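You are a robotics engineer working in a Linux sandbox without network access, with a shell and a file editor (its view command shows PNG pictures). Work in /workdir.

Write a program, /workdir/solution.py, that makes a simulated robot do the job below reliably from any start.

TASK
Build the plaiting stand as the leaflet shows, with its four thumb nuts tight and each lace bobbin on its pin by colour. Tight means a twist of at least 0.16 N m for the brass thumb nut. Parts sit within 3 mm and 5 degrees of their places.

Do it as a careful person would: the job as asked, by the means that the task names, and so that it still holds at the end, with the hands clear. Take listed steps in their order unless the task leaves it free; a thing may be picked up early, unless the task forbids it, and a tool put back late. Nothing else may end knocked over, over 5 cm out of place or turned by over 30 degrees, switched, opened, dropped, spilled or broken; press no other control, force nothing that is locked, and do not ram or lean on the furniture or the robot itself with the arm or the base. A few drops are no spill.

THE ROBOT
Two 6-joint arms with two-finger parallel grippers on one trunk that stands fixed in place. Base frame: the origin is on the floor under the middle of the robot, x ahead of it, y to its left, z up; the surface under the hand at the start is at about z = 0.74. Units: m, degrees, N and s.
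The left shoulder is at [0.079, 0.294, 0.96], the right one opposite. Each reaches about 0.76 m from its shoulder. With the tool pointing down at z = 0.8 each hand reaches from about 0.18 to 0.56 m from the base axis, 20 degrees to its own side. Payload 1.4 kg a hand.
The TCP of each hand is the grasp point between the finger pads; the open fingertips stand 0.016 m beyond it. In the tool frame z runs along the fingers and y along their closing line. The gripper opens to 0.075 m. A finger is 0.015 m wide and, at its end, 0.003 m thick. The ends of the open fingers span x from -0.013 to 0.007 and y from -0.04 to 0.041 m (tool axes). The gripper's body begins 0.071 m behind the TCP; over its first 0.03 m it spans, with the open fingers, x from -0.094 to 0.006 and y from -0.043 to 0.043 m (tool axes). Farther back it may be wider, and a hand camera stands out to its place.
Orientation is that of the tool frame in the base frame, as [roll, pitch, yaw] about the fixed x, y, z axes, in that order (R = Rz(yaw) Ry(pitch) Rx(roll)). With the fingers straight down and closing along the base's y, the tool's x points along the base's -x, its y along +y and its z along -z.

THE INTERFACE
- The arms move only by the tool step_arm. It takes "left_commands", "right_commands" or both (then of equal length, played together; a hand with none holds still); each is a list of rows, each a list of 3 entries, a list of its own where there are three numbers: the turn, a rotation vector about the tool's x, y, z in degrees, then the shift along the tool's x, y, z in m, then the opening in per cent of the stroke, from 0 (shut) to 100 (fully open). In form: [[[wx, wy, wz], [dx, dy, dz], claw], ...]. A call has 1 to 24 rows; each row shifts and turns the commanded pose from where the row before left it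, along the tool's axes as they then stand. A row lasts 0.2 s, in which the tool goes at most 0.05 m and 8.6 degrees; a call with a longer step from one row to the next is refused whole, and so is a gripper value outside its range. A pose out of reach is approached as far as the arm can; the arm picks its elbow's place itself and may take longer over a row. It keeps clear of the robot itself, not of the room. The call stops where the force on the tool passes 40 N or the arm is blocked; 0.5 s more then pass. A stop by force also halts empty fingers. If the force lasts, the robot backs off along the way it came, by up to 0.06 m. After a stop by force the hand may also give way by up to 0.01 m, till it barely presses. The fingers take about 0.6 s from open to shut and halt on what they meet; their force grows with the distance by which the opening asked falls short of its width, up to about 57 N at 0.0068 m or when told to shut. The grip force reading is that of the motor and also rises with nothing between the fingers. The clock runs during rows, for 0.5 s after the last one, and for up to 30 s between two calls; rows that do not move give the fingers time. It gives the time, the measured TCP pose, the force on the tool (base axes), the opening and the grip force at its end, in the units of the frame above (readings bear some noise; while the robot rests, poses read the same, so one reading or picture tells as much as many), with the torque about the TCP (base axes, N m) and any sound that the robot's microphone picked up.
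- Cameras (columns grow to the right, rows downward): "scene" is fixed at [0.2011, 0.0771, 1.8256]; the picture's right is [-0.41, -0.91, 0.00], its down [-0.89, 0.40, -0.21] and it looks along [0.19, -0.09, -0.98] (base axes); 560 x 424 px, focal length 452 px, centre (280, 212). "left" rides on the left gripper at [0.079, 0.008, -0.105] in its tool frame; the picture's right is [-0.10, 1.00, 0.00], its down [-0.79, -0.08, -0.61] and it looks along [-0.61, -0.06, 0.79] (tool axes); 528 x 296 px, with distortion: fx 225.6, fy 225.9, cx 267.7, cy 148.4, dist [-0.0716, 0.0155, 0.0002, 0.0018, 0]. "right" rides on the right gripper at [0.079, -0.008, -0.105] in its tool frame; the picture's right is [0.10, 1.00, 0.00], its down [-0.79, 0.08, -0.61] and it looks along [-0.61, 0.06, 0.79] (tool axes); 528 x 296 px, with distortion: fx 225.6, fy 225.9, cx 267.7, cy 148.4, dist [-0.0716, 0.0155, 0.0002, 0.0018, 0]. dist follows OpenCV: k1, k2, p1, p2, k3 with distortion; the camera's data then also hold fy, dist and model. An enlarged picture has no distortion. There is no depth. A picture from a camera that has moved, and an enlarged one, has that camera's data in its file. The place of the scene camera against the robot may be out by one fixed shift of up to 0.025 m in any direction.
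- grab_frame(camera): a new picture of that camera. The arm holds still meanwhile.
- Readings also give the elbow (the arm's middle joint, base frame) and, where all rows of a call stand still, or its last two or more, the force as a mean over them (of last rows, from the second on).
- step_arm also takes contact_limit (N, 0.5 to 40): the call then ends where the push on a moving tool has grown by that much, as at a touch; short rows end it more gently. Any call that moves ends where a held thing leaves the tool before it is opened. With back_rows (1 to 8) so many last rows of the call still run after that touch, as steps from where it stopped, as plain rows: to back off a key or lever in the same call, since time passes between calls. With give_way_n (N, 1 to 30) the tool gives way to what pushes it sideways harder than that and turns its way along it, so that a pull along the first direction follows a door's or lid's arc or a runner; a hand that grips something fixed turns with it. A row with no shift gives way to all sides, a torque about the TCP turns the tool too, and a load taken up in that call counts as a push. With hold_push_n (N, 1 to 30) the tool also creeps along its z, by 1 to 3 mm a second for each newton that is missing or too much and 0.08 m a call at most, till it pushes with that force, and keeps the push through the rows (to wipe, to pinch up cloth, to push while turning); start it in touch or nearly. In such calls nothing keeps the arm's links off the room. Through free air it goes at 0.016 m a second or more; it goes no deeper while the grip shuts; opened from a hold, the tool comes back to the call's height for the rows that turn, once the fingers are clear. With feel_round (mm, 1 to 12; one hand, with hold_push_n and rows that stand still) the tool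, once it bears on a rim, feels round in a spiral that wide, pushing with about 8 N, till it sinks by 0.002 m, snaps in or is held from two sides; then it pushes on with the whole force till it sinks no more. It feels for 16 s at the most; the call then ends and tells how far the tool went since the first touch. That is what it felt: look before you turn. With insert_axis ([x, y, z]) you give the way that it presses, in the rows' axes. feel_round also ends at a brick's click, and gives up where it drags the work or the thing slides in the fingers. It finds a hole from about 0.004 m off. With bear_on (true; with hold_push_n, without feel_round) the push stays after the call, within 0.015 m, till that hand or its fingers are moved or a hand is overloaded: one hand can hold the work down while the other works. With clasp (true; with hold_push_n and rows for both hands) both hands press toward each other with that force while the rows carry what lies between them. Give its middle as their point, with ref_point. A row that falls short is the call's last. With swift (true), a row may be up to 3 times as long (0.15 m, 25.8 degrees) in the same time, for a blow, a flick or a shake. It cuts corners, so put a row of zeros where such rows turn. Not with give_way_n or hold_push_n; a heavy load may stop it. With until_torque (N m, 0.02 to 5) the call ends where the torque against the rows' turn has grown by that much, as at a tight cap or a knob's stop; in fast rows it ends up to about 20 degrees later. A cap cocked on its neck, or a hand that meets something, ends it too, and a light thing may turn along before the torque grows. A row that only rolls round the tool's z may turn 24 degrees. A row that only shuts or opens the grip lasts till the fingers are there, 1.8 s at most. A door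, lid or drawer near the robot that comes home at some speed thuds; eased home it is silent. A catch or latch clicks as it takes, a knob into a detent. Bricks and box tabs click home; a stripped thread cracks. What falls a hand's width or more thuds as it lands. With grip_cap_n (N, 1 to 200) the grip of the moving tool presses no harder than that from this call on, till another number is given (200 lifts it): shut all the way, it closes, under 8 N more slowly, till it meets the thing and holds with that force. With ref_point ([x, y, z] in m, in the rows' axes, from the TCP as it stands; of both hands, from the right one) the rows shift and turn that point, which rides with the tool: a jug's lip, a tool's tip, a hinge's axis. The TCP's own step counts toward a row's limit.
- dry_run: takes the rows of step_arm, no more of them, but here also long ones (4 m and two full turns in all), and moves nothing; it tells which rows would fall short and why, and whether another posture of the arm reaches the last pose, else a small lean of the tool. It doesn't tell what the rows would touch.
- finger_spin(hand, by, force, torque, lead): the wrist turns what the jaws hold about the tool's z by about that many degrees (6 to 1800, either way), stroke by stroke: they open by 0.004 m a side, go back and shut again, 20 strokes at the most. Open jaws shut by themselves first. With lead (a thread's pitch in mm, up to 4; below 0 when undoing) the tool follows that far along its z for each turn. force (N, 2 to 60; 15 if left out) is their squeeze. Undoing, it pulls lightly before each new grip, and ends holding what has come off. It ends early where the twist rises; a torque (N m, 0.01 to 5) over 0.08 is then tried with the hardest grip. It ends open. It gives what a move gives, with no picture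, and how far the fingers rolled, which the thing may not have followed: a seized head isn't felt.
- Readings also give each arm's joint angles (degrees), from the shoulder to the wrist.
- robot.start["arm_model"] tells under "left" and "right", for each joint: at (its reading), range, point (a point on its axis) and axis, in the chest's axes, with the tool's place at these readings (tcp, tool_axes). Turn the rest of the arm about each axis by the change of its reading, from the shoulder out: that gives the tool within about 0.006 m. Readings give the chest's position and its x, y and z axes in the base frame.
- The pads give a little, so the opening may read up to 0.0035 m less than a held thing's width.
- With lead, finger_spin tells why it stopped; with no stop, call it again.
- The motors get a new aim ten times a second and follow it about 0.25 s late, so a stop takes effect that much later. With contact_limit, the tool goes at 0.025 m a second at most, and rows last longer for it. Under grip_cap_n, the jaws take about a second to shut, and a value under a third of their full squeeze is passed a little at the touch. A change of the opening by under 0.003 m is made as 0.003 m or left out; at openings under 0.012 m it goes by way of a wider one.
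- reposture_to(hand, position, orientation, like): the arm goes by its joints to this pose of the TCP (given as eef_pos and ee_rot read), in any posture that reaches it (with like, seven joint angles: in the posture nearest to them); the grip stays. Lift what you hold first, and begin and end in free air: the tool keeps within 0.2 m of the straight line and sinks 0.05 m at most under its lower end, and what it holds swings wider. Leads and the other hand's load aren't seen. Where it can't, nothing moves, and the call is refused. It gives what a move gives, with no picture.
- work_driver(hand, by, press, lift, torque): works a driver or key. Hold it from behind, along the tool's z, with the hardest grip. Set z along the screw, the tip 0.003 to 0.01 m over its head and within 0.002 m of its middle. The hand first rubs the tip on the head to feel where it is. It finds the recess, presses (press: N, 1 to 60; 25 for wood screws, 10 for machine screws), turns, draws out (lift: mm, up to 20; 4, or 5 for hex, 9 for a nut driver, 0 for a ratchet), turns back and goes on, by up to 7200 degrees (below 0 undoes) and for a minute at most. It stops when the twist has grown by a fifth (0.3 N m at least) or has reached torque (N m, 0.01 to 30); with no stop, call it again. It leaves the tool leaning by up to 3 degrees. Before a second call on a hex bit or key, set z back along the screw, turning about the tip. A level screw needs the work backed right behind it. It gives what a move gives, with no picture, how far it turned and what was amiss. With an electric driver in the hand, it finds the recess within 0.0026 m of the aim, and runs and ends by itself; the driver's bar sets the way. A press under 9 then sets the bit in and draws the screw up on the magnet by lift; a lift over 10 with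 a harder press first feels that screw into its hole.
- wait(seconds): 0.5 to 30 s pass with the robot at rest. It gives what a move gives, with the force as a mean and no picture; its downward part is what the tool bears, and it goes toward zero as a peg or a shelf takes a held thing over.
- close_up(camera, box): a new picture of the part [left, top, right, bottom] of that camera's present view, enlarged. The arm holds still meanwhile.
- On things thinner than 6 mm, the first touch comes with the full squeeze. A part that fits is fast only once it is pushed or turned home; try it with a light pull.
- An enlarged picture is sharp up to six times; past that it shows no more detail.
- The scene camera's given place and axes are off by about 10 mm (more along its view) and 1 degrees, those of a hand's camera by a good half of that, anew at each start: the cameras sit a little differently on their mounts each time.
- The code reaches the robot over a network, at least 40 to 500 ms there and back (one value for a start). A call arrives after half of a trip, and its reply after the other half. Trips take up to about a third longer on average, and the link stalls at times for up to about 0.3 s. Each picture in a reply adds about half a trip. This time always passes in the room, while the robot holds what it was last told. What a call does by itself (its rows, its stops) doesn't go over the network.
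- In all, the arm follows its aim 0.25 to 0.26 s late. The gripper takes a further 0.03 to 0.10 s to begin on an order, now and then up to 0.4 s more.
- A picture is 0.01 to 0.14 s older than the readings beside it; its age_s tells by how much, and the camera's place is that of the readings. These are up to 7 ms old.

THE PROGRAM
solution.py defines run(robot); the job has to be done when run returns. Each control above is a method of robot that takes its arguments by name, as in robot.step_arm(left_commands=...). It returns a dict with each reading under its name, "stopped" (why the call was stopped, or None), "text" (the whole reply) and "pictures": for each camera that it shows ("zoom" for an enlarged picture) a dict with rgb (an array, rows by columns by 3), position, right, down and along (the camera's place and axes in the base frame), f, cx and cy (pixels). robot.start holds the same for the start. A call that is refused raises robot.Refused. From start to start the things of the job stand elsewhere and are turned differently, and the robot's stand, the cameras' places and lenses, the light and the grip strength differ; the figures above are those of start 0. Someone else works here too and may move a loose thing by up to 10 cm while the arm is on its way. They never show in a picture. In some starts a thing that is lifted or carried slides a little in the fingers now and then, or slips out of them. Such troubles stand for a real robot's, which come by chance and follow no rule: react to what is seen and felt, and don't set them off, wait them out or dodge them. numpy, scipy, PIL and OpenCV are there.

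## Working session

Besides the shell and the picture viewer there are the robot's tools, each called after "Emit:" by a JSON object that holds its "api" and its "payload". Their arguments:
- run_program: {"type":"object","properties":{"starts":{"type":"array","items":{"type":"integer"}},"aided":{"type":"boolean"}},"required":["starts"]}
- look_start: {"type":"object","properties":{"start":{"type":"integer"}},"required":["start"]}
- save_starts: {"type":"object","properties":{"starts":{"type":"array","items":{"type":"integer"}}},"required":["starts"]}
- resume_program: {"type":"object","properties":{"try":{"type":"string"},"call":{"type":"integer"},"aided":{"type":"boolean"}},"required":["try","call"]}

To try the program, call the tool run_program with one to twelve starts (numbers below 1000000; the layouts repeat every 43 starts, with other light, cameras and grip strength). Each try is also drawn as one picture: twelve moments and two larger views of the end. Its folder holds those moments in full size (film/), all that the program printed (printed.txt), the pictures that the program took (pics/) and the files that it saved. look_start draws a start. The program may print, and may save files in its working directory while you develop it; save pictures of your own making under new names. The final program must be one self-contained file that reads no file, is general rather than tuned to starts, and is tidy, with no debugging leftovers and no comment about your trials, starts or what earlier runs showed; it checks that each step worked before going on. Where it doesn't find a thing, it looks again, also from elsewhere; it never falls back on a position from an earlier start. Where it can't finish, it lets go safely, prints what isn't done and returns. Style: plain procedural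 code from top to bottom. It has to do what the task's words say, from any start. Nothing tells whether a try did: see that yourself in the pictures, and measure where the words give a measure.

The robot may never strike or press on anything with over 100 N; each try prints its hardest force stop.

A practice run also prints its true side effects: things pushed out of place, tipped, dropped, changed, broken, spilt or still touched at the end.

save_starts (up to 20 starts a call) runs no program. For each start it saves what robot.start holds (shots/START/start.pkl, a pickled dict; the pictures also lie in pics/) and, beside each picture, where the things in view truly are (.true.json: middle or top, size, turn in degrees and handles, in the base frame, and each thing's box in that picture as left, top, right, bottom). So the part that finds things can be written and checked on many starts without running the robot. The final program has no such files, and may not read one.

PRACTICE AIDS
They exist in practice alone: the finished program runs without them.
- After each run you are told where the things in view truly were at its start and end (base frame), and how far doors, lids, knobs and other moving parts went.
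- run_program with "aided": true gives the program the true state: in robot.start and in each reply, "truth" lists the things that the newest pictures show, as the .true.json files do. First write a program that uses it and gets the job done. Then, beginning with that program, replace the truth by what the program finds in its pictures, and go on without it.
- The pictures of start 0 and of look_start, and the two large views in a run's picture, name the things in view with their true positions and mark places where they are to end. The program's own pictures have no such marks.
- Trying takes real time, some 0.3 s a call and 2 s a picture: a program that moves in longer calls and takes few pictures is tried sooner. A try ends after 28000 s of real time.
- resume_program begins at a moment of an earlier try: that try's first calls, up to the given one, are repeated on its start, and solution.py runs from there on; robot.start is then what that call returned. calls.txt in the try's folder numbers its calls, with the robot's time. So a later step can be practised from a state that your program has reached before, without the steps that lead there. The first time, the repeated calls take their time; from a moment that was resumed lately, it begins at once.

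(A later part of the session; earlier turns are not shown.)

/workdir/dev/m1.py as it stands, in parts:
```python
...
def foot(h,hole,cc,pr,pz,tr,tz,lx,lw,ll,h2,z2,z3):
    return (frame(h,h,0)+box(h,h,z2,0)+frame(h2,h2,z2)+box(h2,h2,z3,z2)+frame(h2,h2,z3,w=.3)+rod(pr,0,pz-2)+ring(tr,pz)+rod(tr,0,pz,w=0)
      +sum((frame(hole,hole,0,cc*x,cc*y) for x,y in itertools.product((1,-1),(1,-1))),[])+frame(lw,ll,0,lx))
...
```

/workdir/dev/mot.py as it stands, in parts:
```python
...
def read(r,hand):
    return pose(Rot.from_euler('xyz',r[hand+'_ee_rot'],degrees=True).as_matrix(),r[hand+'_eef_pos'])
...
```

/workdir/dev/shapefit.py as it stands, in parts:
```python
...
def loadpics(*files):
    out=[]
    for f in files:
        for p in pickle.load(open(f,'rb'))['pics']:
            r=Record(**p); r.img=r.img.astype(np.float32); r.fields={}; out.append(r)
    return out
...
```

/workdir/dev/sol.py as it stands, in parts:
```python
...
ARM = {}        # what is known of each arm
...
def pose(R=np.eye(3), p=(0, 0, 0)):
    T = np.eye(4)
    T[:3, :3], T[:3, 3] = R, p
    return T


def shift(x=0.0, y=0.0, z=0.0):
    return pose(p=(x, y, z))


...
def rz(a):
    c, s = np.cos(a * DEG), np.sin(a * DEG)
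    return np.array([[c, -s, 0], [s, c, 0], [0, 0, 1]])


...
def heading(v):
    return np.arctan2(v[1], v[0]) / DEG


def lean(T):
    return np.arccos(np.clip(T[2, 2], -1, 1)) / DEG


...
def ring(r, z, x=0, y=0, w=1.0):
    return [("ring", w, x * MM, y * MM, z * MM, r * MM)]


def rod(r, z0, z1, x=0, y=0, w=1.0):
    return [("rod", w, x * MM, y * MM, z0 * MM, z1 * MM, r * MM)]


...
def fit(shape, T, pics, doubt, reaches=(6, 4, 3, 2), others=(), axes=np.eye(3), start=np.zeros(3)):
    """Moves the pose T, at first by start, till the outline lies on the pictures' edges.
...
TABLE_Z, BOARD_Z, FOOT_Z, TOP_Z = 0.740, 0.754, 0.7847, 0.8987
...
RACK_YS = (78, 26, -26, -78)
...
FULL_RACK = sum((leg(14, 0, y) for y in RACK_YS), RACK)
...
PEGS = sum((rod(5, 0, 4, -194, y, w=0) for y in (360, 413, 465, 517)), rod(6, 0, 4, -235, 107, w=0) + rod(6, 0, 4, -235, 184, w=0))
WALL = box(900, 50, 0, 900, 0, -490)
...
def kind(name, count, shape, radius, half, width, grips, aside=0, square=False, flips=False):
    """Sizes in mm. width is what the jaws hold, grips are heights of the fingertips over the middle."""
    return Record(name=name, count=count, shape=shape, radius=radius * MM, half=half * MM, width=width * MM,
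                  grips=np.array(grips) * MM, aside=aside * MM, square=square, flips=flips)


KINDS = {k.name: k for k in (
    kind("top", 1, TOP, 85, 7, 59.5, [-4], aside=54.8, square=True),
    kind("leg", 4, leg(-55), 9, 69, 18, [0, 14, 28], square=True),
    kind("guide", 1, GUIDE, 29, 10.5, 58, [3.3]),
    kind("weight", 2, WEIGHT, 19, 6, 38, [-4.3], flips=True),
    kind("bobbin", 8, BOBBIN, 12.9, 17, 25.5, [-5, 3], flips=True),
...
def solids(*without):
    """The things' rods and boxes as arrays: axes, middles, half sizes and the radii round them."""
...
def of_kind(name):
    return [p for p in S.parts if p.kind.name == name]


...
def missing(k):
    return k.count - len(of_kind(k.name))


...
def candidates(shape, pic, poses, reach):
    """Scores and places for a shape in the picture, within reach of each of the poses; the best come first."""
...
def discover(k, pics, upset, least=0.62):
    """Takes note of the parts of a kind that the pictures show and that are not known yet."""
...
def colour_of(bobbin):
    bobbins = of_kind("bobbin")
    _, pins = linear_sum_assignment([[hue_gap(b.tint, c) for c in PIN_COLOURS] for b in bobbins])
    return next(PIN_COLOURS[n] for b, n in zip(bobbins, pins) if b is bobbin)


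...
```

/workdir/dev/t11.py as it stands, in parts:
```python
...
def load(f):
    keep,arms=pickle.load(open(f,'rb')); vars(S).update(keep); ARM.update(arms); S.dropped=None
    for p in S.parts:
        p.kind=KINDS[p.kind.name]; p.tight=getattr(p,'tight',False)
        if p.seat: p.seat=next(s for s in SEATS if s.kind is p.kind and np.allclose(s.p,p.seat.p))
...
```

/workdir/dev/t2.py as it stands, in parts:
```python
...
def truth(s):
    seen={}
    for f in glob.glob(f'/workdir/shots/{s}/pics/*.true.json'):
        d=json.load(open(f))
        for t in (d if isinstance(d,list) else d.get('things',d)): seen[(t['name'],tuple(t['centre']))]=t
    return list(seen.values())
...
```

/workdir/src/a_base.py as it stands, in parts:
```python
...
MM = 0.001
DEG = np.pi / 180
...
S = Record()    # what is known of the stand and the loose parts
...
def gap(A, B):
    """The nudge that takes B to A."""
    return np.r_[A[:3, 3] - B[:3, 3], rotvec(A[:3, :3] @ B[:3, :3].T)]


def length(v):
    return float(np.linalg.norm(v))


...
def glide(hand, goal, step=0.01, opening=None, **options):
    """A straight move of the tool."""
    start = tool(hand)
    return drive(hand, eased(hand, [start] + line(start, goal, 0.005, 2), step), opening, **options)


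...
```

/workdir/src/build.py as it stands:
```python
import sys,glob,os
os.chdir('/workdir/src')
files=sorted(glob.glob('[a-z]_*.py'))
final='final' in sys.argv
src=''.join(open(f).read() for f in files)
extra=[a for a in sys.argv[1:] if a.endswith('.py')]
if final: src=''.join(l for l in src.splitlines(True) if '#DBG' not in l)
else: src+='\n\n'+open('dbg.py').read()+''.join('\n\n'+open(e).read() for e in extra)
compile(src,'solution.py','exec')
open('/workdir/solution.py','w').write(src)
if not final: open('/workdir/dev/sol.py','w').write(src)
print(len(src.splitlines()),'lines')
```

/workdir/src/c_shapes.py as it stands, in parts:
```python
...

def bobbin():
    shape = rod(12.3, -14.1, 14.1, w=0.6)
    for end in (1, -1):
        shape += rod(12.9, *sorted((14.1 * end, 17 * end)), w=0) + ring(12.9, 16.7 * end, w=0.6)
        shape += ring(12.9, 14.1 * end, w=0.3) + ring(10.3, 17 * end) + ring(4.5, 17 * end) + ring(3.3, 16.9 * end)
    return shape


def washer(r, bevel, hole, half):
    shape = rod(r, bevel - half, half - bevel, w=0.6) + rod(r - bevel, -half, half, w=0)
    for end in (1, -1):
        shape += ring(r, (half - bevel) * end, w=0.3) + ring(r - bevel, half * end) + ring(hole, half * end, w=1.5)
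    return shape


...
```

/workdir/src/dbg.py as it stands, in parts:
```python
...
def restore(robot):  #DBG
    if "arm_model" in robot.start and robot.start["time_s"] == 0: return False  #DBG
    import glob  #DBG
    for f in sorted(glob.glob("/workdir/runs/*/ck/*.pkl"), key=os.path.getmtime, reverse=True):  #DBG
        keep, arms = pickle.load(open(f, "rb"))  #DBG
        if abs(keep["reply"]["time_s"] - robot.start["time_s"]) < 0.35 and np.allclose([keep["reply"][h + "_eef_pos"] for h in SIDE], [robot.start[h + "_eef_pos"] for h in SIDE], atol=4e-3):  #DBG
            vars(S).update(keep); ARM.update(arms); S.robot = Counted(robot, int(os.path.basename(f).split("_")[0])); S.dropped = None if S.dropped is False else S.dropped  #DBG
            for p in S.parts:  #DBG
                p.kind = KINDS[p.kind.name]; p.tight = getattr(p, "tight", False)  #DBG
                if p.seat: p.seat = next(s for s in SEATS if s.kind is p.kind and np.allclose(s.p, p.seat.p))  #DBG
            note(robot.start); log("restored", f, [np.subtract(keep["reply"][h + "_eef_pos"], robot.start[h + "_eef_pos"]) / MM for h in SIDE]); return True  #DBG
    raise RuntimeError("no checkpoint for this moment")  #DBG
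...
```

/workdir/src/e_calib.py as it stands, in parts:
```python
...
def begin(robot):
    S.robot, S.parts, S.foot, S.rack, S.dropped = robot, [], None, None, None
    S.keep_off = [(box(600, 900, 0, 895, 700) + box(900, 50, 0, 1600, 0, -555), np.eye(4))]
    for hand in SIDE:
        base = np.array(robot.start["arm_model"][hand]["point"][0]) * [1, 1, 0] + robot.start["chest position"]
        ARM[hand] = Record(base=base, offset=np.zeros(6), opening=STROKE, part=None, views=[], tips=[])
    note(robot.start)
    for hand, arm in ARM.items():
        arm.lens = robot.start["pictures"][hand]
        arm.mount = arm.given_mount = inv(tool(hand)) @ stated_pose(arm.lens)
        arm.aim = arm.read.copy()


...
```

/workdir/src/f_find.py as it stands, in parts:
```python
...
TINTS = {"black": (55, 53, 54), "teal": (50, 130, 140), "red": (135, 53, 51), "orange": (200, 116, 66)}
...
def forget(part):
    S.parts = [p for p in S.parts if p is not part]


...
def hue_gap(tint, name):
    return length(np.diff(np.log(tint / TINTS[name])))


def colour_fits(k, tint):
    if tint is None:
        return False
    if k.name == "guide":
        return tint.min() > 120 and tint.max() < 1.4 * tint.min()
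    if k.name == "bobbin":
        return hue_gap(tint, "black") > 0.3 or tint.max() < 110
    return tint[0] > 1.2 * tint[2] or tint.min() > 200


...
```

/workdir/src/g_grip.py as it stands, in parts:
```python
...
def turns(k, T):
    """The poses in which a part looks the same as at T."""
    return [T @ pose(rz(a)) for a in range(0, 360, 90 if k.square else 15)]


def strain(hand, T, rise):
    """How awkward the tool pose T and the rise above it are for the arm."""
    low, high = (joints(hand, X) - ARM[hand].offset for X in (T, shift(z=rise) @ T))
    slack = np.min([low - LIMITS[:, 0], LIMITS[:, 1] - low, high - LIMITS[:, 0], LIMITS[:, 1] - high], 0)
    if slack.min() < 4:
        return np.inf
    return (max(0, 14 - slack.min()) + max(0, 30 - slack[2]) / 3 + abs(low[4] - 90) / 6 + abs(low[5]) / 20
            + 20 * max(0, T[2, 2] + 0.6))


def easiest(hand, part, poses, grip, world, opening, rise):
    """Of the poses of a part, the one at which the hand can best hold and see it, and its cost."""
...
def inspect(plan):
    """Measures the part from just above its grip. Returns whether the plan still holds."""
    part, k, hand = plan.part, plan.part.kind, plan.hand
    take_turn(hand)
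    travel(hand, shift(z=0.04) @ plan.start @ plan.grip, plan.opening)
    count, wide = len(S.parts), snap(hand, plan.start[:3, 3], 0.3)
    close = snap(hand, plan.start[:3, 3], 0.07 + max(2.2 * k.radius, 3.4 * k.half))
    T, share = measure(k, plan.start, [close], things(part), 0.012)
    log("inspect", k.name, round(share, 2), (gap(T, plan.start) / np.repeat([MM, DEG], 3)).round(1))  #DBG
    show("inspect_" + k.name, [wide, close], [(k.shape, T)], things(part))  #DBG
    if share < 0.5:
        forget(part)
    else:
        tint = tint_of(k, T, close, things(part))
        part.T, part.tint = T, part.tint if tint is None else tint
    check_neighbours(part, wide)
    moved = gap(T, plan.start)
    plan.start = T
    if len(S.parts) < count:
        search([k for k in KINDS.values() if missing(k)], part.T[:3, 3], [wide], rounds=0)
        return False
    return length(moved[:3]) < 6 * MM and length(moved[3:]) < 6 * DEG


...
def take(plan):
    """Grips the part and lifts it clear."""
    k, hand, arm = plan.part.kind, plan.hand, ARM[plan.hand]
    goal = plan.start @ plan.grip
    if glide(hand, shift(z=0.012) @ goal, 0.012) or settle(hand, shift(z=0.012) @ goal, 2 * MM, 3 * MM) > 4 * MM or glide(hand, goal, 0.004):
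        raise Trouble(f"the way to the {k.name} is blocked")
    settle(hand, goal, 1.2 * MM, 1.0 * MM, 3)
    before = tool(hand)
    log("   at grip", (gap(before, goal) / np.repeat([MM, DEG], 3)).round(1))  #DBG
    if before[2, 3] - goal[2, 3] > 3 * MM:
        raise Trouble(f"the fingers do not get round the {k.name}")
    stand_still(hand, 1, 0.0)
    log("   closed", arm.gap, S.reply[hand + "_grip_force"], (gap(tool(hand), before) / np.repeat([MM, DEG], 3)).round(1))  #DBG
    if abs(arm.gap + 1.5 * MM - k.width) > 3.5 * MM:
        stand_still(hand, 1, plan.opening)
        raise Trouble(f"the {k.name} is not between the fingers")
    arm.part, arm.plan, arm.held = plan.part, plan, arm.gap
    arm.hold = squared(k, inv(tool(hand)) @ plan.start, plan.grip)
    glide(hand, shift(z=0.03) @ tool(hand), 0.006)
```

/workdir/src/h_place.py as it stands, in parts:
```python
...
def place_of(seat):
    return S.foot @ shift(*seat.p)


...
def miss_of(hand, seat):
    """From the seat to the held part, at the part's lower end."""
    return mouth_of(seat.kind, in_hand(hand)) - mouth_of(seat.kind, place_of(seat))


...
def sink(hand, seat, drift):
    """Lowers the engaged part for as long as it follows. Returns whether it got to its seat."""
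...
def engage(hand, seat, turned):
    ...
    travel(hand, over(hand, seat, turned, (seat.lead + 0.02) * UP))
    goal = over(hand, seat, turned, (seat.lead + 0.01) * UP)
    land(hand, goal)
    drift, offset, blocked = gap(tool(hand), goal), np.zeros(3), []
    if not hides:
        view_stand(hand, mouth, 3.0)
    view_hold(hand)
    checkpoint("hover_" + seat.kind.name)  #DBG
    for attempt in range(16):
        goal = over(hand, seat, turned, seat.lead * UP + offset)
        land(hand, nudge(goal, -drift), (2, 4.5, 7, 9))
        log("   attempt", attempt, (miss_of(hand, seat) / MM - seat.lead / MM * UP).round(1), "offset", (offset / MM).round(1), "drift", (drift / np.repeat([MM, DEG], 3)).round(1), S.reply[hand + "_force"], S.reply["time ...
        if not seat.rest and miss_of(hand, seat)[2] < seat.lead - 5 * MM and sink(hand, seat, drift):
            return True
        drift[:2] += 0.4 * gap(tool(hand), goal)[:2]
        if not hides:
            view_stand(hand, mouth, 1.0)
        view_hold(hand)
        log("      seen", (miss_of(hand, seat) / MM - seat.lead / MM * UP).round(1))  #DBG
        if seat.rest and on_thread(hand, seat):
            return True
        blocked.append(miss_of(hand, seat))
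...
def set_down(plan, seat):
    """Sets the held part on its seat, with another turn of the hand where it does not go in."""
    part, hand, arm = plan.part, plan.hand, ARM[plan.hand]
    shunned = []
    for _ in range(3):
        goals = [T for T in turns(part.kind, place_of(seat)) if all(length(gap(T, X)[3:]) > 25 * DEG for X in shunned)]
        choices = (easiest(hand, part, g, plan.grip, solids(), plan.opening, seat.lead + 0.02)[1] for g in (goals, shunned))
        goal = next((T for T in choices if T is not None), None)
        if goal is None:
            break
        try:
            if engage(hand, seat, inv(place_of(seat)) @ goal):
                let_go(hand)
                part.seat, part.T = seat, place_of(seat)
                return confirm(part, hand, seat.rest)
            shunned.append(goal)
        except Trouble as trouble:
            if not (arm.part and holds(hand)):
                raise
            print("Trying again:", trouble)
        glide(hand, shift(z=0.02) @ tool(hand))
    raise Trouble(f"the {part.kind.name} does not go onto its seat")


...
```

```bash
cd /workdir/runs/034_start17; grep -v '^   \[\|settle' log.txt | awk '/set_guide/,0' | cut -c1-190 | head -150
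```

```text
== checkpoint set_guide: call 611 t=1430.2
plan bobbin right tilt 35 cost 11.3 yaws 0 44
plan bobbin left tilt 25 cost 9.4 yaws -45 -31
inspect bobbin 0.59 [-0.5  0.8  0.2 -0.  -0.  -0. ]
   at grip [-1.  -0.   0.3 -0.   0.2  0.1]
   closed 0.0246 55.7 [-0.1 -0.4  0.   0.  -0.1  0. ]
   stand 3.0 0.59 0.47 [ 1.05 -1.03  0.89  0.   -0.04 -0.03]
   hold 0.46 0.8 [-0.46 -0.02 -0.52 -0.04  0.11  0.02]
== checkpoint hover_bobbin: call 623 t=1454.1
   attempt 0 [ 0.8 -0.2 -9.4] offset [0. 0. 0.] drift [-1.7  0.5 -3.8  0.3  0.8 -0.1] [3.2, -1.4, 1.1] 1457.4
   sink [ 1.8 -0.1 -0.7] [4.8, -2.2, 0.5]
   stand 2.0 0.61 0.45 [ 0.45  0.41 -0.92 -0.01  0.04  0.1 ]
   in place? bobbin 0.73 0.87 [ 0.3  0.5  0.3 -0.2  0.1 -0. ]
== checkpoint set_bobbin: call 630 t=1465.5
plan bobbin right tilt 25 cost 6.8 yaws 0 44
plan bobbin right tilt 40 cost 21.2 yaws 90 44
inspect bobbin 0.84 [ 0.2  6.3 -1.9 -0.2  0.2  0. ]
plan bobbin right tilt 25 cost 6.6 yaws 0 44
plan bobbin right tilt 40 cost 21.2 yaws 90 44
inspect bobbin 0.71 [-0.9 -0.3  1.5  0.2 -0.2  0. ]
   at grip [ 0.   0.2 -0.2  0.   0.1  0.2]
   closed 0.024 54.6 [ 0.8  0.3 -0.1 -0.1 -0.3  0.1]
   stand 3.0 0.66 0.73 [-1.14  2.83 -0.26 -0.07 -0.01 -0.09]
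   hold 0.43 0.79 [ 0.3   0.02  0.42 -0.   -0.06  0.  ]
== checkpoint hover_bobbin: call 647 t=1507.8
   attempt 0 [1.6 0.4 1.3] offset [0. 0. 0.] drift [ 1.   0.4  0.4 -0.4  0.   0. ] [-0.7, 1.4, 3.2] 1511.0
   stand 1.0 0.56 0.72 [-0.22 -0.23 -0.22  0.   -0.01  0.04]
   hold 0.58 0.8 [ 0.87 -0.02  0.87 -0.01  0.01  0.  ]
      seen [1.5 0.3 0.4]
   attempt 1 [-1.8 -1.1 -9.9] offset [-0.3 -0.3 -0. ] drift [ 1.5  0.4  0.4 -0.4  0.   0. ] [0.5, 2.3, -0.6] 1515.2
   sink [-1.8 -1.   1. ] [2.4, 1.6, 3.1]
   stand 2.0 0.7 0.92 [ 0.41 -0.02 -0.01  0.08  0.03  0.  ]
   in place? bobbin 0.79 0.9 [-0.   0.1 -0.1 -0.1  0.1  0. ]
== checkpoint set_bobbin: call 657 t=1523.3
plan bobbin right tilt 45 cost 14.2 yaws 0 44
inspect bobbin 0.76 [-0.2  1.9 -2.9 -0.1 -0.  -0. ]
   at grip [ 0.4 -0.  -0.2  0.  -0.2 -0. ]
   closed 0.0249 54.7 [-0.2  0.2 -0.1 -0.1  0.1 -0.1]
   stand 3.0 0.58 0.48 [-1.97  2.23  0.43  0.04 -0.03 -0.29]
   hold 0.54 0.82 [-0.05  0.03 -0.15 -0.01  0.07  0.01]
== checkpoint hover_bobbin: call 671 t=1553.8
   attempt 0 [ 1.7  0.5 -0.2] offset [0. 0. 0.] drift [ 0.2 -0.4 -2.9 -0.5  0.3  0.2] [1.0, 0.1, 0.6] 1557.1
   stand 1.0 0.53 0.54 [-0.7   0.32 -0.38  0.01 -0.01 -0.11]
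   hold 0.53 0.82 [ 0.01  0.01 -0.05 -0.01  0.06  0.01]
      seen [2.3 0.3 0.2]
   attempt 1 [-0.1 -0.1 -2.8] offset [-0.3 -0.3 -0. ] drift [ 0.8 -0.3 -2.9 -0.5  0.3  0.2] [0.1, -0.7, -0.2] 1561.4
   stand 1.0 0.59 0.57 [ 0.03  0.   -0.15  0.01  0.01 -0.03]
   hold 0.56 0.82 [ 0.03  0.01 -0.02 -0.    0.04  0.  ]
      seen [-0.1 -0.1 -2.6]
   attempt 2 [3.1 3.7 0.3] offset [0.6 0.9 0. ] drift [ 0.8 -0.4 -2.9 -0.5  0.3  0.2] [-1.4, -2.9, 1.4] 1565.7
   stand 1.0 0.59 0.52 [-0.2   0.15 -0.16  0.    0.    0.01]
   hold 0.57 0.82 [-0.   -0.   -0.   -0.    0.03  0.  ]
      seen [3.3 3.5 0.4]
   attempt 3 [ 0.2 -0.  -1.6] offset [-0.9 -1.2 -0. ] drift [ 1.5  0.5 -2.9 -0.5  0.3  0.2] [1.2, 0.6, 0.8] 1570.0
   stand 1.0 0.58 0.56 [ 0.57 -0.46  0.02  0.01  0.02 -0.03]
   hold 0.56 0.82 [ 0.02 -0.01 -0.01 -0.    0.03  0.  ]
      seen [-0.5  0.5 -1.6]
   attempt 4 [-0.7  0.7 -2.5] offset [0.9 0.9 0. ] drift [ 1.8  0.8 -2.9 -0.5  0.3  0.2] [-0.4, 0.5, -0.2] 1574.4
   stand 1.0 0.58 0.57 [-0.17  0.4  -0.03 -0.   -0.    0.01]
   hold 0.55 0.82 [ 0.01  0.   -0.01 -0.    0.02  0.  ]
      seen [-0.5  0.2 -2.5]
   attempt 5 [1.9 2.3 0.4] offset [1.2 1.5 0. ] drift [ 1.   0.6 -2.9 -0.5  0.3  0.2] [0.1, 0.0, 0.8] 1578.7
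   stand 1.0 0.6 0.52 [ 0.12 -0.25 -0.05  0.01  0.01  0.  ]
   hold 0.56 0.82 [ 0.02  0.01 -0.01 -0.    0.01  0.  ]
      seen [1.7 2.6 0.5]
   attempt 6 [ 0.9  0.2 -0.9] offset [0.9 0.9 0. ] drift [ 1.2  0.8 -2.9 -0.5  0.3  0.2] [0.0, 0.0, 1.0] 1582.8
   stand 1.0 0.56 0.56 [ 0.53 -0.17  0.01  0.01  0.01 -0.  ]
   hold 0.55 0.82 [ 0.01 -0.   -0.01  0.    0.01 -0.  ]
      seen [ 0.4  0.3 -0.9]
   attempt 7 [3.2 2.9 0.5] offset [0.9 1.2 0. ] drift [ 1.1  0.5 -2.9 -0.5  0.3  0.2] [-0.9, 0.6, 0.5] 1587.0
   stand 1.0 0.59 0.52 [-0.5   0.32 -0.14  0.   -0.01  0.01]
   hold 0.55 0.82 [ 0.02  0.01 -0.01  0.    0.01 -0.  ]
      seen [3.7 2.5 0.6]
   attempt 8 [-0.5 -0.4 -1.8] offset [-0.9 -1.2 -0. ] drift [ 1.7  1.  -2.9 -0.5  0.3  0.2] [0.7, 0.6, 1.4] 1591.3
   stand 1.0 0.59 0.57 [ 0.14 -0.18  0.09  0.01  0.    0.02]
   hold 0.56 0.82 [ 0.   -0.01 -0.01  0.    0.01 -0.  ]
      seen [-0.6 -0.2 -1.8]
   attempt 9 [ 0.  -0.6 -4.4] offset [0.9 1.2 0. ] drift [ 1.8  1.2 -2.9 -0.5  0.3  0.2] [-1.2, -1.6, -0.2] 1595.5
   stand 1.0 0.6 0.57 [ 0.19 -0.51  0.    0.02  0.01 -0.04]
   hold 0.53 0.82 [-0.01 -0.   -0.01  0.   -0.02 -0.  ]
      seen [-0.2 -0.  -4.4]
   attempt 10 [6.4 4.7 0.5] offset [1.2 1.5 0. ] drift [ 1.4  0.4 -2.9 -0.5  0.3  0.2] [-1.9, -2.6, 1.1] 1600.2
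   stand 1.0 0.58 0.5 [-0.75  0.83 -0.12 -0.01 -0.01  0.04]
   hold 0.54 0.82 [ 0.01  0.01  0.01 -0.   -0.    0.  ]
      seen [7.2 3.8 0.6]
   attempt 11 [ 0.5  0.4 -0.9] offset [1.2 1.2 0. ] drift [ 3.1  1.4 -2.9 -0.5  0.3  0.2] [-0.7, -1.4, 0.0] 1604.5
   stand 1.0 0.57 0.56 [ 0.5   0.11  0.39 -0.01  0.    0.1 ]
   hold 0.55 0.82 [ 0.01 -0.   -0.01  0.   -0.   -0.  ]
      seen [ 0.1  0.1 -1.3]
   attempt 12 [3.7 2.2 0.4] offset [1.2 1.5 0. ] drift [ 2.8  1.  -2.9 -0.5  0.3  0.2] [1.3, 0.8, 1.6] 1608.7
   stand 1.0 0.58 0.52 [-0.25 -0.2  -0.17  0.02  0.   -0.06]
   hold 0.55 0.82 [ 0.   -0.01 -0.    0.   -0.01 -0.  ]
      seen [3.9 2.5 0.5]
   attempt 13 [1.9 2.1 0.3] offset [1.2 1.5 0. ] drift [ 3.5  1.1 -2.9 -0.5  0.3  0.2] [-0.9, 1.1, 1.3] 1613.1
   stand 1.0 0.58 0.53 [-0.16  0.19 -0.12 -0.    0.   -0.  ]
   hold 0.56 0.82 [ 0.02 -0.   -0.01  0.   -0.01 -0.  ]
      seen [2.1 1.9 0.4]
   attempt 14 [-0.4 -0.5 -2.8] offset [-1.2 -1.5 -0. ] drift [ 3.6  1.2 -2.9 -0.5  0.3  0.2] [-1.1, -1.2, 1.4] 1617.3
   stand 1.0 0.61 0.57 [ 0.23 -0.38 -0.1   0.02  0.01 -0.05]
   hold 0.56 0.82 [-0.01 -0.02 -0.01 -0.   -0.01  0.  ]
      seen [-0.7 -0.1 -2.7]
   attempt 15 [0.5 0.8 0.1] offset [0.9 1.5 0. ] drift [ 3.7  1.4 -2.9 -0.5  0.3  0.2] [0.5, 0.4, 1.4] 1621.5
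   stand 1.0 0.58 0.55 [ 0.01  0.32  0.16 -0.01 -0.    0.08]
   hold 0.54 0.82 [ 0.01  0.01 -0.02  0.   -0.   -0.  ]
      seen [ 0.5  0.3 -0.1]
   stand 3.0 0.57 0.49 [ 0.71  0.29  1.46 -0.06 -0.02 -0.27]
   hold 0.51 0.82 [-0.    0.01  0.06  0.02  0.06 -0.02]
== checkpoint hover_bobbin: call 725 t=1631.6
   attempt 0 [3.6 3.2 0.4] offset [0. 0. 0.] drift [ 0.9 -0.4 -8.6 -0.9  0.9  0.2] [1.0, 2.2, 1.9] 1634.8
   stand 1.0 0.48 0.49 [-0.11  0.46 -0.15  0.    0.01  0.  ]
   hold 0.54 0.82 [ 0.02  0.   -0.    0.01  0.03 -0.01]
      seen [3.7 2.7 0.6]
   attempt 1 [-0.6 -0.8 -3.8] offset [-0.6 -0.3 -0. ] drift [ 2.1  0.7 -8.6 -0.9  0.9  0.2] [1.1, 1.0, 0.0] 1639.0
   stand 1.0 0.54 0.53 [-0.13 -0.18 -0.09  0.01 -0.   -0.08]
   hold 0.54 0.82 [-0.02  0.    0.03  0.01  0.03 -0.01]
      seen [-0.5 -0.5 -3.7]
   attempt 2 [1.8 3.4 0.6] offset [0.9 0.3 0. ] drift [ 1.9  0.4 -8.6 -0.9  0.9  0.2] [2.4, 3.1, 2.0] 1643.2
   stand 1.0 0.53 0.49 [-0.12  0.28 -0.04  0.    0.   -0.01]
   hold 0.53 0.82 [-0.    0.   -0.01  0.01  0.03 -0.01]
      seen [2.  3.1 0.6]
   attempt 3 [-0.4 -1.1 -6.4] offset [0.3 0.3 0. ] drift [ 2.1  1.5 -8.6 -0.9  0.9  0.2] [2.6, 4.0, 0.6] 1647.3
   sink [-0.4 -0.9  5. ] [2.3, 2.3, 0.2]
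   sink [-0.6 -0.4  2.7] [2.8, 2.0, -0.3]
   sink [-0.5  0.   1.3] [1.9, 2.1, 0.3]
   stand 2.0 0.68 0.4 [-0.34  0.1  -0.51 -0.05 -0.02 -0.08]
   in place? bobbin 0.79 0.85 [-0.   0.1  0.3  0.1 -0.1  0. ]
== checkpoint set_bobbin: call 743 t=1656.3
plan bobbin right tilt 40 cost 20.5 yaws 90 43
inspect bobbin 0.65 [ 0.3 -0.8 -0.2 -0.  -0.  -0. ]
   at grip [ 0.6  0.3  1.6  0.1 -0.3 -0. ]
   closed 0.0249 55.3 [-0.1  0.1 -0.2  0.1 -0.1 -0.1]
   stand 3.0 0.63 0.73 [ 2.83 -4.21 -1.04  0.1   0.08  0.28]
   hold 0.52 0.83 [ 0.89 -0.    0.74 -0.02 -0.05  0.02]
== checkpoint hover_bobbin: call 763 t=1700.3
   attempt 0 [4.9 4.6 0.5] offset [0. 0. 0.] drift [-0.8 -1.4  0.   0.2  0.3  0.4] [0.0, -0.9, 4.7] 1703.6
   stand 1.0 0.43 0.69 [-0.24  0.05 -0.03 -0.   -0.01  0.  ]
   stand 4.0 0.63 0.69 [-1.77  0.35 -0.14 -0.11 -0.14  0.34]
   hold 0.53 0.83 [ 0.08 -0.06  0.15 -0.04  0.04  0.03]
      seen [6.6 4.2 0.5]
   attempt 1 [-1.7 -3.3 -6.7] offset [-0.3 -0.3 -0. ] drift [0.8 0.3 0.  0.2 0.3 0.4] [-0.5, -0.4, 1.5] 1708.0
   sink [-2.4 -3.5  3. ] [-0.3, -0.6, -0.3]
   sink [-2.  -2.9  0.6] [1.3, 1.1, 1.7]
   stand 2.0 0.65 0.97 [ 1.04 -0.55  0.98  0.01  0.1   0.07]
   in place? bobbin 0.8 0.91 [ 0.1 -0.1  0.   0.2 -0.  -0. ]
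== checkpoint set_bobbin: call 774 t=1717.0
plan bobbin left tilt 35 cost 11.8 yaws -45 -31
plan bobbin left tilt 25 cost 7.8 yaws -60 -31
inspect bobbin 0.45 [ 1.5 -1.3 -0.   0.  -0.  -0. ]
   seen bobbin 0.56 1.0 [ 341. -178.  771.] 0 [127.  75.  41.] 1
   seen bobbin 0.67 1.0 [ 339. -175.  771.] 0 [128.  76.  45.] 1
```

```bash
cd /workdir/src && python3 - <<'EOF'
import re
def sub(f,a,b):
    s=open(f).read(); assert s.count(a)==1,(f,a,s.count(a)); open(f,'w').write(s.replace(a,b))
s=open('c_shapes.py').read()
i=s.index('def bobbin():'); j=s.index('def washer(')
s=s[:i]+'''def bobbin():
    shape = rod(12.5, -14, 14, w=0.5) + rod(12.4, -17, 17, w=0)
    shape += ring(12.54, 17, w=0.4) + ring(13, 14.3) + ring(12.4, -14.2) + ring(13, -16.8, w=0.5)
    for end in (1, -1):
        shape += rod(12.8, *sorted((14.3 * end, 16.3 * end)), w=0)
        shape += ring(10.5, 17 * end) + ring(4.6, 17 * end) + ring(3.65, 17 * end, w=0.3)
    return shape


'''+s[j:]
open('c_shapes.py','w').write(s)

sub('e_calib.py','''    S.robot, S.parts, S.foot, S.rack, S.dropped = robot, [], None, None, None
''','''    S.robot, S.parts, S.foot, S.rack, S.dropped, S.failed = robot, [], None, None, None, []
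''')
sub('g_grip.py','''    return (max(0, 14 - slack.min()) + max(0, 30 - slack[2]) / 3 + abs(low[4] - 90) / 6 + abs(low[5]) / 20
            + 20 * max(0, T[2, 2] + 0.6))
''','''    misses = [gap(T, X) for X in S.failed if length(T[:3, 3] - X[:3, 3]) < 0.03]
    return (max(0, 14 - slack.min()) + max(0, 30 - slack[2]) / 3 + abs(low[4] - 90) / 6 + abs(low[5]) / 20
            + 20 * max(0, T[2, 2] + 0.6) + 12 * sum(length(d[3:]) < 22 * DEG for d in misses))
''')
sub('g_grip.py','''    """How awkward the tool pose T and the rise above it are for the arm."""''','''    """How awkward the tool pose T and the rise above it are for the arm; poses that have failed count as awkward."""''')
sub('g_grip.py','''    if share < 0.5:
        forget(part)
''','''    if share < 0.45:
        S.failed.append(plan.start @ plan.grip)
        forget(part)
''')
sub('g_grip.py','''    goal = plan.start @ plan.grip
    if glide(''','''    goal = plan.start @ plan.grip
    S.failed.append(goal)
    if glide(''')
sub('g_grip.py','''    arm.part, arm.plan, arm.held = plan.part, plan, arm.gap
''','''    S.failed.pop()
    arm.part, arm.plan, arm.held = plan.part, plan, arm.gap
''')
sub('h_place.py','''        if not seat.rest and miss_of(hand, seat)[2] < seat.lead - 5 * MM and sink(hand, seat, drift):
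''','''        rim = max((miss[2] for miss in blocked), default=seat.lead)
        if not seat.rest and miss_of(hand, seat)[2] < rim - 0.8 * MM and sink(hand, seat, drift):
''')
sub('h_place.py','''    for attempt in range(16):''','''    for attempt in range(12):''')
sub('h_place.py','''    shunned = []
    for _ in range(3):
        goals = [T for T in turns(part.kind, place_of(seat)) if all(length(gap(T, X)[3:]) > 25 * DEG for X in shunned)]
        choices = (easiest(hand, part, g, plan.grip, solids(), plan.opening, seat.lead + 0.02)[1] for g in (goals, shunned))
        goal = next((T for T in choices if T is not None), None)
        if goal is None:
''','''    for _ in range(3):
        goal = easiest(hand, part, turns(part.kind, place_of(seat)), plan.grip, solids(), plan.opening, seat.lead + 0.02)[1]
        if goal is None:
''')
sub('h_place.py','''            shunned.append(goal)
''','''            S.failed.append(goal @ plan.grip)
''')
sub('f_find.py','''        return hue_gap(tint, "black") > 0.3 or tint.max() < 110
''','''        return min(hue_gap(tint, name) for name in TINTS) < 0.45 and (hue_gap(tint, "black") > 0.45 or tint.max() < 110)
''')
sub('dbg.py','''S.dropped = None if S.dropped is False else S.dropped''','''S.dropped = None if S.dropped is False else S.dropped; S.failed = getattr(S, "failed", [])''')
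EOF
python3 build.py; grep -h "seen bobbin" /workdir/runs/*/log.txt | awk '{print}' | cut -c1-120 | sort -u | head -60
```

```text
1827 lines
   seen bobbin 0.51 0.65 [318. 305. 758.] 9 [210. 179.  91.] 0
   seen bobbin 0.51 0.66 [317. 305. 760.] 9 [201. 169.  86.] 0
   seen bobbin 0.52 0.78 [245. 224. 757.] 7 [255. 255. 168.] 0
   seen bobbin 0.56 1.0 [ 341. -177.  771.] 0 [110.  65.  35.] 1
   seen bobbin 0.56 1.0 [ 341. -178.  771.] 0 [127.  75.  41.] 1
   seen bobbin 0.57 1.0 [ 341. -177.  771.] 0 [111.  65.  34.] 1
   seen bobbin 0.57 1.0 [ 341. -177.  771.] 0 [118.  68.  36.] 1
   seen bobbin 0.59 1.0 [ 341. -178.  771.] 0 [126.  73.  40.] 1
   seen bobbin 0.61 1.0 [ 341. -177.  771.] 0 [127.  74.  39.] 1
   seen bobbin 0.61 1.0 [ 342. -176.  771.] 0 [116.  67.  35.] 1
   seen bobbin 0.62 1.0 [ 340. -177.  771.] 0 [129.  76.  40.] 1
   seen bobbin 0.63 1.0 [ 340. -175.  771.] 0 [141.  82.  49.] 1
   seen bobbin 0.65 1.0 [ 339. -175.  771.] 0 [134.  78.  47.] 1
   seen bobbin 0.66 1.0 [ 339. -175.  771.] 0 [144.  84.  49.] 1
   seen bobbin 0.66 1.0 [ 339. -175.  771.] 0 [146.  86.  51.] 1
   seen bobbin 0.66 1.0 [ 340. -174.  771.] 0 [186. 106.  59.] 1
   seen bobbin 0.67 1.0 [ 339. -175.  771.] 0 [128.  76.  45.] 1
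   seen bobbin 0.67 1.0 [ 339. -175.  771.] 0 [139.  81.  48.] 1
   seen bobbin 0.67 1.0 [ 339. -175.  771.] 0 [142.  84.  51.] 1
   seen bobbin 0.67 1.0 [ 339. -175.  771.] 0 [199. 115.  64.] 1
   seen bobbin 0.67 1.0 [ 340. -175.  771.] 0 [174. 100.  56.] 1
   seen bobbin 0.7 0.92 [ 464. -232.  771.] 0 [235. 144.  94.] 1
   seen bobbin 0.7 1.0 [ 462. -233.  771.] 0 [208. 120.  66.] 1
   seen bobbin 0.73 0.7 [ 497. -227.  771.] 23 [123. 117.  86.] 1
   seen bobbin 0.73 1.0 [ 464. -141.  771.] 0 [165.  96.  53.] 2
   seen bobbin 0.74 0.76 [ 500. -220.  771.] 25 [126. 117.  87.] 1
   seen bobbin 0.75 0.7 [ 501. -219.  770.] 25 [113. 105.  77.] 1
   seen bobbin 0.75 1.0 [ 464. -140.  771.] 0 [166.  95.  52.] 2
   seen bobbin 0.76 0.68 [ 501. -219.  770.] 24 [117. 110.  82.] 1
   seen bobbin 0.76 0.77 [ 501. -223.  770.] 25 [118. 111.  82.] 1
   seen bobbin 0.76 0.8 [ 501. -223.  769.] 25 [124. 117.  86.] 1
   seen bobbin 0.76 1.0 [ 464. -141.  771.] 0 [161.  93.  52.] 2
   seen bobbin 0.77 0.88 [365. -72. 771.] 0 [ 68. 150. 165.] 3
   seen bobbin 0.77 0.89 [365. -72. 771.] 0 [ 67. 152. 166.] 3
   seen bobbin 0.78 0.77 [444. -57. 771.] 0 [54. 54. 57.] 4
   seen bobbin 0.78 0.78 [443. -57. 771.] 0 [51. 51. 54.] 3
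   seen bobbin 0.78 0.79 [444. -57. 771.] 0 [54. 53. 57.] 4
   seen bobbin 0.78 1.0 [ 533. -175.  771.] 0 [183. 105.  58.] 2
   seen bobbin 0.79 0.87 [365. -72. 771.] 0 [ 67. 149. 163.] 4
   seen bobbin 0.8 1.0 [ 534. -174.  771.] 0 [197. 114.  63.] 2
   seen bobbin 0.81 0.84 [ 437. -290.  771.] 0 [ 40. 111. 120.] 5
   seen bobbin 0.81 0.98 [ 464. -118.  771.] 0 [ 71. 156. 167.] 3
   seen bobbin 0.82 0.84 [ 437. -290.  771.] 0 [ 35.  98. 104.] 5
   seen bobbin 0.82 0.99 [ 463. -118.  771.] 0 [ 65. 146. 155.] 3
   seen bobbin 0.83 0.87 [ 437. -290.  771.] 0 [ 38. 107. 114.] 5
   seen bobbin 0.83 0.91 [ 567. -222.  771.] 0 [138.  49.  46.] 4
   seen bobbin 0.84 0.89 [ 533. -118.  771.] 0 [53. 52. 55.] 4
   seen bobbin 0.84 1.0 [ 434. -186.  771.] 0 [153.  63.  62.] 6
   seen bobbin 0.84 1.0 [ 434. -186.  771.] 0 [153.  63.  63.] 6
   seen bobbin 0.84 1.0 [ 445. -192.  771.] 0 [142.  54.  52.] 5
   seen bobbin 0.85 0.9 [ 566. -222.  771.] 0 [128.  44.  42.] 7
   seen bobbin 0.85 0.91 [ 534. -117.  771.] 0 [57. 57. 60.] 5
   seen bobbin 0.85 0.93 [ 552. -277.  771.] 0 [ 47. 135. 143.] 6
   seen bobbin 0.85 1.0 [ 364. -129.  771.] 0 [134.  62.  66.] 7
   seen bobbin 0.85 1.0 [ 365. -129.  771.] 0 [140.  64.  68.] 7
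   seen bobbin 0.85 1.0 [ 365. -129.  771.] 0 [140.  65.  68.] 7
   seen bobbin 0.85 1.0 [ 433. -186.  771.] 0 [147.  60.  60.] 6
   seen bobbin 0.86 0.94 [ 554. -277.  771.] 0 [ 38. 114. 117.] 8
   seen bobbin 0.86 0.96 [ 445. -326.  771.] 0 [41. 39. 39.] 8
   seen bobbin 0.86 0.96 [ 447. -324.  771.] 0 [42. 40. 41.] 6
```

```bash
cd /workdir/src && python3 - <<'EOF'
def sub(f,a,b):
    s=open(f).read(); assert s.count(a)==1,(f,a,s.count(a)); open(f,'w').write(s.replace(a,b))
sub('f_find.py','''        return min(hue_gap(tint, name) for name in TINTS) < 0.45 and (hue_gap(tint, "black") > 0.45 or tint.max() < 110)
''','''        dark = tint.max() < 70 or tint.max() < 120 and hue_gap(tint, "black") < 0.25
        return dark or min(hue_gap(tint, name) for name in ("teal", "red", "orange")) < 0.38
''')
EOF
python3 build.py; cd ../dev; cat t2.py | head -30
cat > t16.py <<'EOF'
from t2 import *
import sol
sol.log=lambda *a: None
for s in map(int,sys.argv[1:]):
    keep,arms=pickle.load(open(glob.glob(f'/workdir/runs/010_start{s}/ck/*')[0],'rb')); ARM.update(arms); vars(S).update(keep); S.dropped=None; S.parts=[]; S.rack=None; S.failed=[]
    for a in ARM.values(): a.part=None
    pics=loadpics(f'/workdir/runs/010_start{s}/dbg/021_survey.pkl'); tr=truth(s)
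    bias=S.foot[:3,3]-np.r_[[t for t in tr if 'foot' in t['name']][0]['centre'][:2],FOOT_Z]
    res=[]
    for pic in pics[:4]:
        for _,T in candidates(FULL_RACK,pic,[pose(rz(y),S.foot[:3,3]+[.085,-.23,-.03]) for y in (-3,0,3)],.07)[:2]:
            res.append(fit(FULL_RACK,T,[pic],[10,10,4,.5,.5,3],(6,4,3,2)))
    T,q=max(res,key=lambda r:r[1]); S.rack=pose(rz(heading(T[:3,0])),[*T[:2,3],BOARD_Z]); print('START',s,'rack',round(q,2),'foot',S.foot[:2,3].round(3))
    S.parts += [Record(kind=KINDS["leg"], T=S.rack @ shift(0, y * MM, 0.069), tint=None, seat=None) for y in RACK_YS]
    t0=time.time()
    for upset,k in itertools.product((False,True),KINDS.values()): discover(k,pics,upset)
    print('missing',{k.name:missing(k) for k in KINDS.values() if missing(k)},round(time.time()-t0),'s', [(p.kind.name,round(lean(p.T)),p.T[:2,3].round(3).tolist()) for p in S.parts if lean(p.T)>3])
    print('truth',[(t['name'][:9],t['tilt'],(np.array(t['centre'])+bias).round(3).tolist()) for t in tr if t['tilt']>3])
    print([(colour_of(b),round(hue_gap(b.tint,colour_of(b)),2)) for b in of_kind('bobbin')])
    S.keep_off = [(WALL + PEGS, S.rack)]
    pickle.dump(({k:v for k,v in vars(S).items() if k not in ('robot','pics')},ARM),open(f'/workdir/dev/state{s}.pkl','wb'))
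EOF
export OMP_NUM_THREADS=1 OPENBLAS_NUM_THREADS=1; (python3 t16.py 2 3 4 7 > /tmp/o1 2>&1 &  python3 t16.py 6 11 19 > /tmp/o2 2>&1; wait); cat /tmp/o1 /tmp/o2
```

```text
1828 lines
from shapefit import *
import glob,json,sys
def truth(s):
    seen={}
    for f in glob.glob(f'/workdir/shots/{s}/pics/*.true.json'):
        d=json.load(open(f))
        for t in (d if isinstance(d,list) else d.get('things',d)): seen[(t['name'],tuple(t['centre']))]=t
    return list(seen.values())
if __name__=='__main__':
  for s in map(int,sys.argv[1:]):
    keep,arms=pickle.load(open(glob.glob(f'/workdir/runs/010_start{s}/ck/*')[0],'rb')); ARM.update(arms); vars(S).update(keep)
    pics=loadpics(f'/workdir/runs/010_start{s}/dbg/021_survey.pkl'); tr=truth(s)
    bias=S.foot[:3,3]-np.r_[[t for t in tr if 'foot' in t['name']][0]['centre'][:2],FOOT_Z]
    t0=time.time(); res=[]
    for pic in pics:
        for T in candidates(FULL_RACK,pic,[(rz(y),BOARD_Z) for y in (-3,0,3)],S.foot[:3,3]+[.1,-.22,0],.08,[],2):
            res.append(fit(FULL_RACK,T,[pic],[10,10,4,.5,.5,3],(6,4,3,2)))
    print('rack',[(round(q,2),T[:3,3].round(3).tolist()) for T,q in sorted(res,key=lambda r:-r[1])[:4]],time.time()-t0)
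    for k in KINDS.values():
        if k.name=='leg': continue
        t0=time.time(); res=[]
        for i,pic in enumerate(pics):
            c=on_ray(pic,act(pic.eye,[(264-pic.c[0])/pic.f,(148-pic.c[1])/pic.f,1]),BOARD_Z)
            for T in candidates(k.shape,pic,[(R,BOARD_Z+k.half+(0.014 if k.name=='top' else 0)) for R in attitudes(k,False)],c,.25,[],2*k.count+2):
                T,q=fit(k.shape,T,[pic],[15,15,15,2,2,3],(4,3,2,2))
                near=min(tr,key=lambda t:length(T[:2,3]-bias[:2]-t['centre'][:2])); d=T[:3,3]-bias-near['centre']
                col=colour(pic,circle(T,k.radius*.6,k.half))
                res.append((round(q,2),i,near['name'][:10] if length(d[:2])<.02 else '-',(d/MM).round().astype(int).tolist() if length(d[:2])<.02 else (T[:3,3]/MM).round().astype(int).tolist(),None if col is None else col.astype(int).tolist()))
        print(k.name,round(time.time()-t0,1),*[r for r in sorted(res,key=lambda r:-r[0])[:k.count*2+4]],sep='\n  ' if len(sys.argv)==2 else ' ')
Traceback (most recent call last):
  File "/workdir/dev/t16.py", line 5, in <module>
    keep,arms=pickle.load(open(glob.glob(f'/workdir/runs/010_start{s}/ck/*')[0],'rb')); ARM.update(arms); vars(S).update(keep); S.dropped=None; S.parts=[]; S.rack=None; S.failed=[]
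                               ~~~~~~~~~~~~~~~~~~~~~~~~~~~~~~~~~~~~~~~~~~~~~^^^
IndexError: list index out of range
Traceback (most recent call last):
  File "/workdir/dev/t16.py", line 5, in <module>
    keep,arms=pickle.load(open(glob.glob(f'/workdir/runs/010_start{s}/ck/*')[0],'rb')); ARM.update(arms); vars(S).update(keep); S.dropped=None; S.parts=[]; S.rack=None; S.failed=[]
                               ~~~~~~~~~~~~~~~~~~~~~~~~~~~~~~~~~~~~~~~~~~~~~^^^
IndexError: list index out of range
```

```bash
cd /workdir/runs; ls 010_start2 010_start2/* | head -60; du -sh /workdir/runs; df -h /workdir | tail -1; find /workdir -name "*survey*" | head -30
```

```text
010_start2/calls.txt
010_start2/film.png
010_start2/printed.txt
010_start2/solution.py

010_start2:
calls.txt
film
film.png
pics
printed.txt
solution.py

010_start2/film:
00_0s.png
01_0s.png
02_0s.png
03_0s.png
04_0s.png
05_0s.png
06_2s.png
07_2s.png
08_2s.png
09_2s.png
10_2s.png
11_2s.png

010_start2/pics:
000_left.json
000_left.png
000_right.json
000_right.png
000_scene.json
000_scene.png
913M	/workdir/runs
/dev/vda        252G  2.5G   79G   4% /
/workdir/src/exp/survey.py
/workdir/runs/018_start7/ck/68_survey.pkl
/workdir/runs/010_start7/ck/61_survey.pkl
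/workdir/runs/010_start7/dbg/021_survey.jpg
/workdir/runs/010_start7/dbg/021_survey.pkl
/workdir/runs/020_start17/ck/60_survey.pkl
/workdir/runs/011_start7/ck/66_survey.pkl
/workdir/runs/010_start4/ck/61_survey.pkl
/workdir/runs/010_start4/dbg/021_survey.jpg
/workdir/runs/010_start4/dbg/021_survey.pkl
/workdir/runs/010_start19/ck/61_survey.pkl
/workdir/runs/010_start19/dbg/021_survey.jpg
/workdir/runs/010_start19/dbg/021_survey.pkl
/workdir/runs/010_start3/ck/61_survey.pkl
/workdir/runs/010_start3/dbg/021_survey.jpg
/workdir/runs/010_start3/dbg/021_survey.pkl
/workdir/runs/018_start17/ck/73_survey.pkl
/workdir/runs/011_start17/ck/69_survey.pkl
/workdir/runs/010_start11/ck/61_survey.pkl
/workdir/runs/010_start11/dbg/021_survey.jpg
/workdir/runs/010_start11/dbg/021_survey.pkl
```

```bash
cd /workdir/dev; cat ../runs/010_start2/printed.txt ../runs/010_start6/printed.txt | tail -20; export OMP_NUM_THREADS=1 OPENBLAS_NUM_THREADS=1; (python3 t16.py 3 4 7 > /tmp/o1 2>&1 &  python3 t16.py 11 19 > /tmp/o2 2>&1; wait); cat /tmp/o1 /tmp/o2
```

```text
  File "<frozen runpy>", line 88, in _run_code
  File "solution.py", line 901, in run
    calibrate()
    ~~~~~~~~~^^
  File "solution.py", line 847, in calibrate
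    find_foot()
    ~~~~~~~~~^^
  File "solution.py", line 821, in find_foot
    hand = go_and_see(target, 0.32, slant=10)
  File "solution.py", line 737, in go_and_see
    take_turn(hand)
    ~~~~~~~~~^^^^^^
  File "solution.py", line 712, in take_turn
    travel(other, rest, STROKE)
    ~~~~~~^^^^^^^^^^^^^^^^^^^^^
  File "solution.py", line 704, in travel
    raise Trouble(f"the {hand} hand did not get through")
<run_path>.Trouble: the right hand did not get through
START 3 rack 0.88 foot [0.38  0.074]
missing {} 64 s [('bobbin', 88, [0.409, -0.351])]
truth [('teal lace', 90, [0.414, -0.349, 0.752])]
[('red', 0.04), ('red', 0.12), ('black', 0.04), ('teal', 0.17), ('black', 0.05), ('orange', 0.1), ('orange', 0.05), ('teal', 0.27)]
START 4 rack 0.72 foot [0.478 0.085]
missing {} 97 s [('bobbin', 23, [0.446, -0.177]), ('nut', 41, [0.66, 0.245])]
truth []
[('black', 0.08), ('red', 0.11), ('red', 0.25), ('teal', 0.06), ('black', 0.05), ('orange', 0.05), ('teal', 0.22), ('orange', 0.01)]
START 7 rack 0.84 foot [0.533 0.019]
missing {} 26 s []
truth []
[('black', 0.06), ('black', 0.05), ('teal', 0.11), ('teal', 0.17), ('red', 0.04), ('red', 0.07), ('orange', 0.12), ('orange', 0.03)]
START 11 rack 0.83 foot [ 0.389 -0.035]
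missing {'bobbin': 1} 67 s [('bobbin', 20, [0.354, -0.357])]
truth [('teal lace', 90, [0.428, -0.431, 0.752])]
[('red', 0.06), ('red', 0.09), ('orange', 0.71), ('teal', 0.16), ('black', 0.03), ('orange', 0.03), ('black', 0.02)]
START 19 rack 0.83 foot [0.442 0.062]
missing {} 139 s [('guide', 25, [0.327, 0.435]), ('bobbin', 46, [0.58, -0.086])]
truth [('white lac', 25, [0.335, 0.435, 0.76]), ('teal lace', 90, [0.483, -0.346, 0.752])]
[('black', 0.02), ('red', 0.17), ('red', 0.03), ('teal', 0.11), ('black', 0.06), ('orange', 0.1), ('orange', 0.1), ('teal', 0.99)]
```

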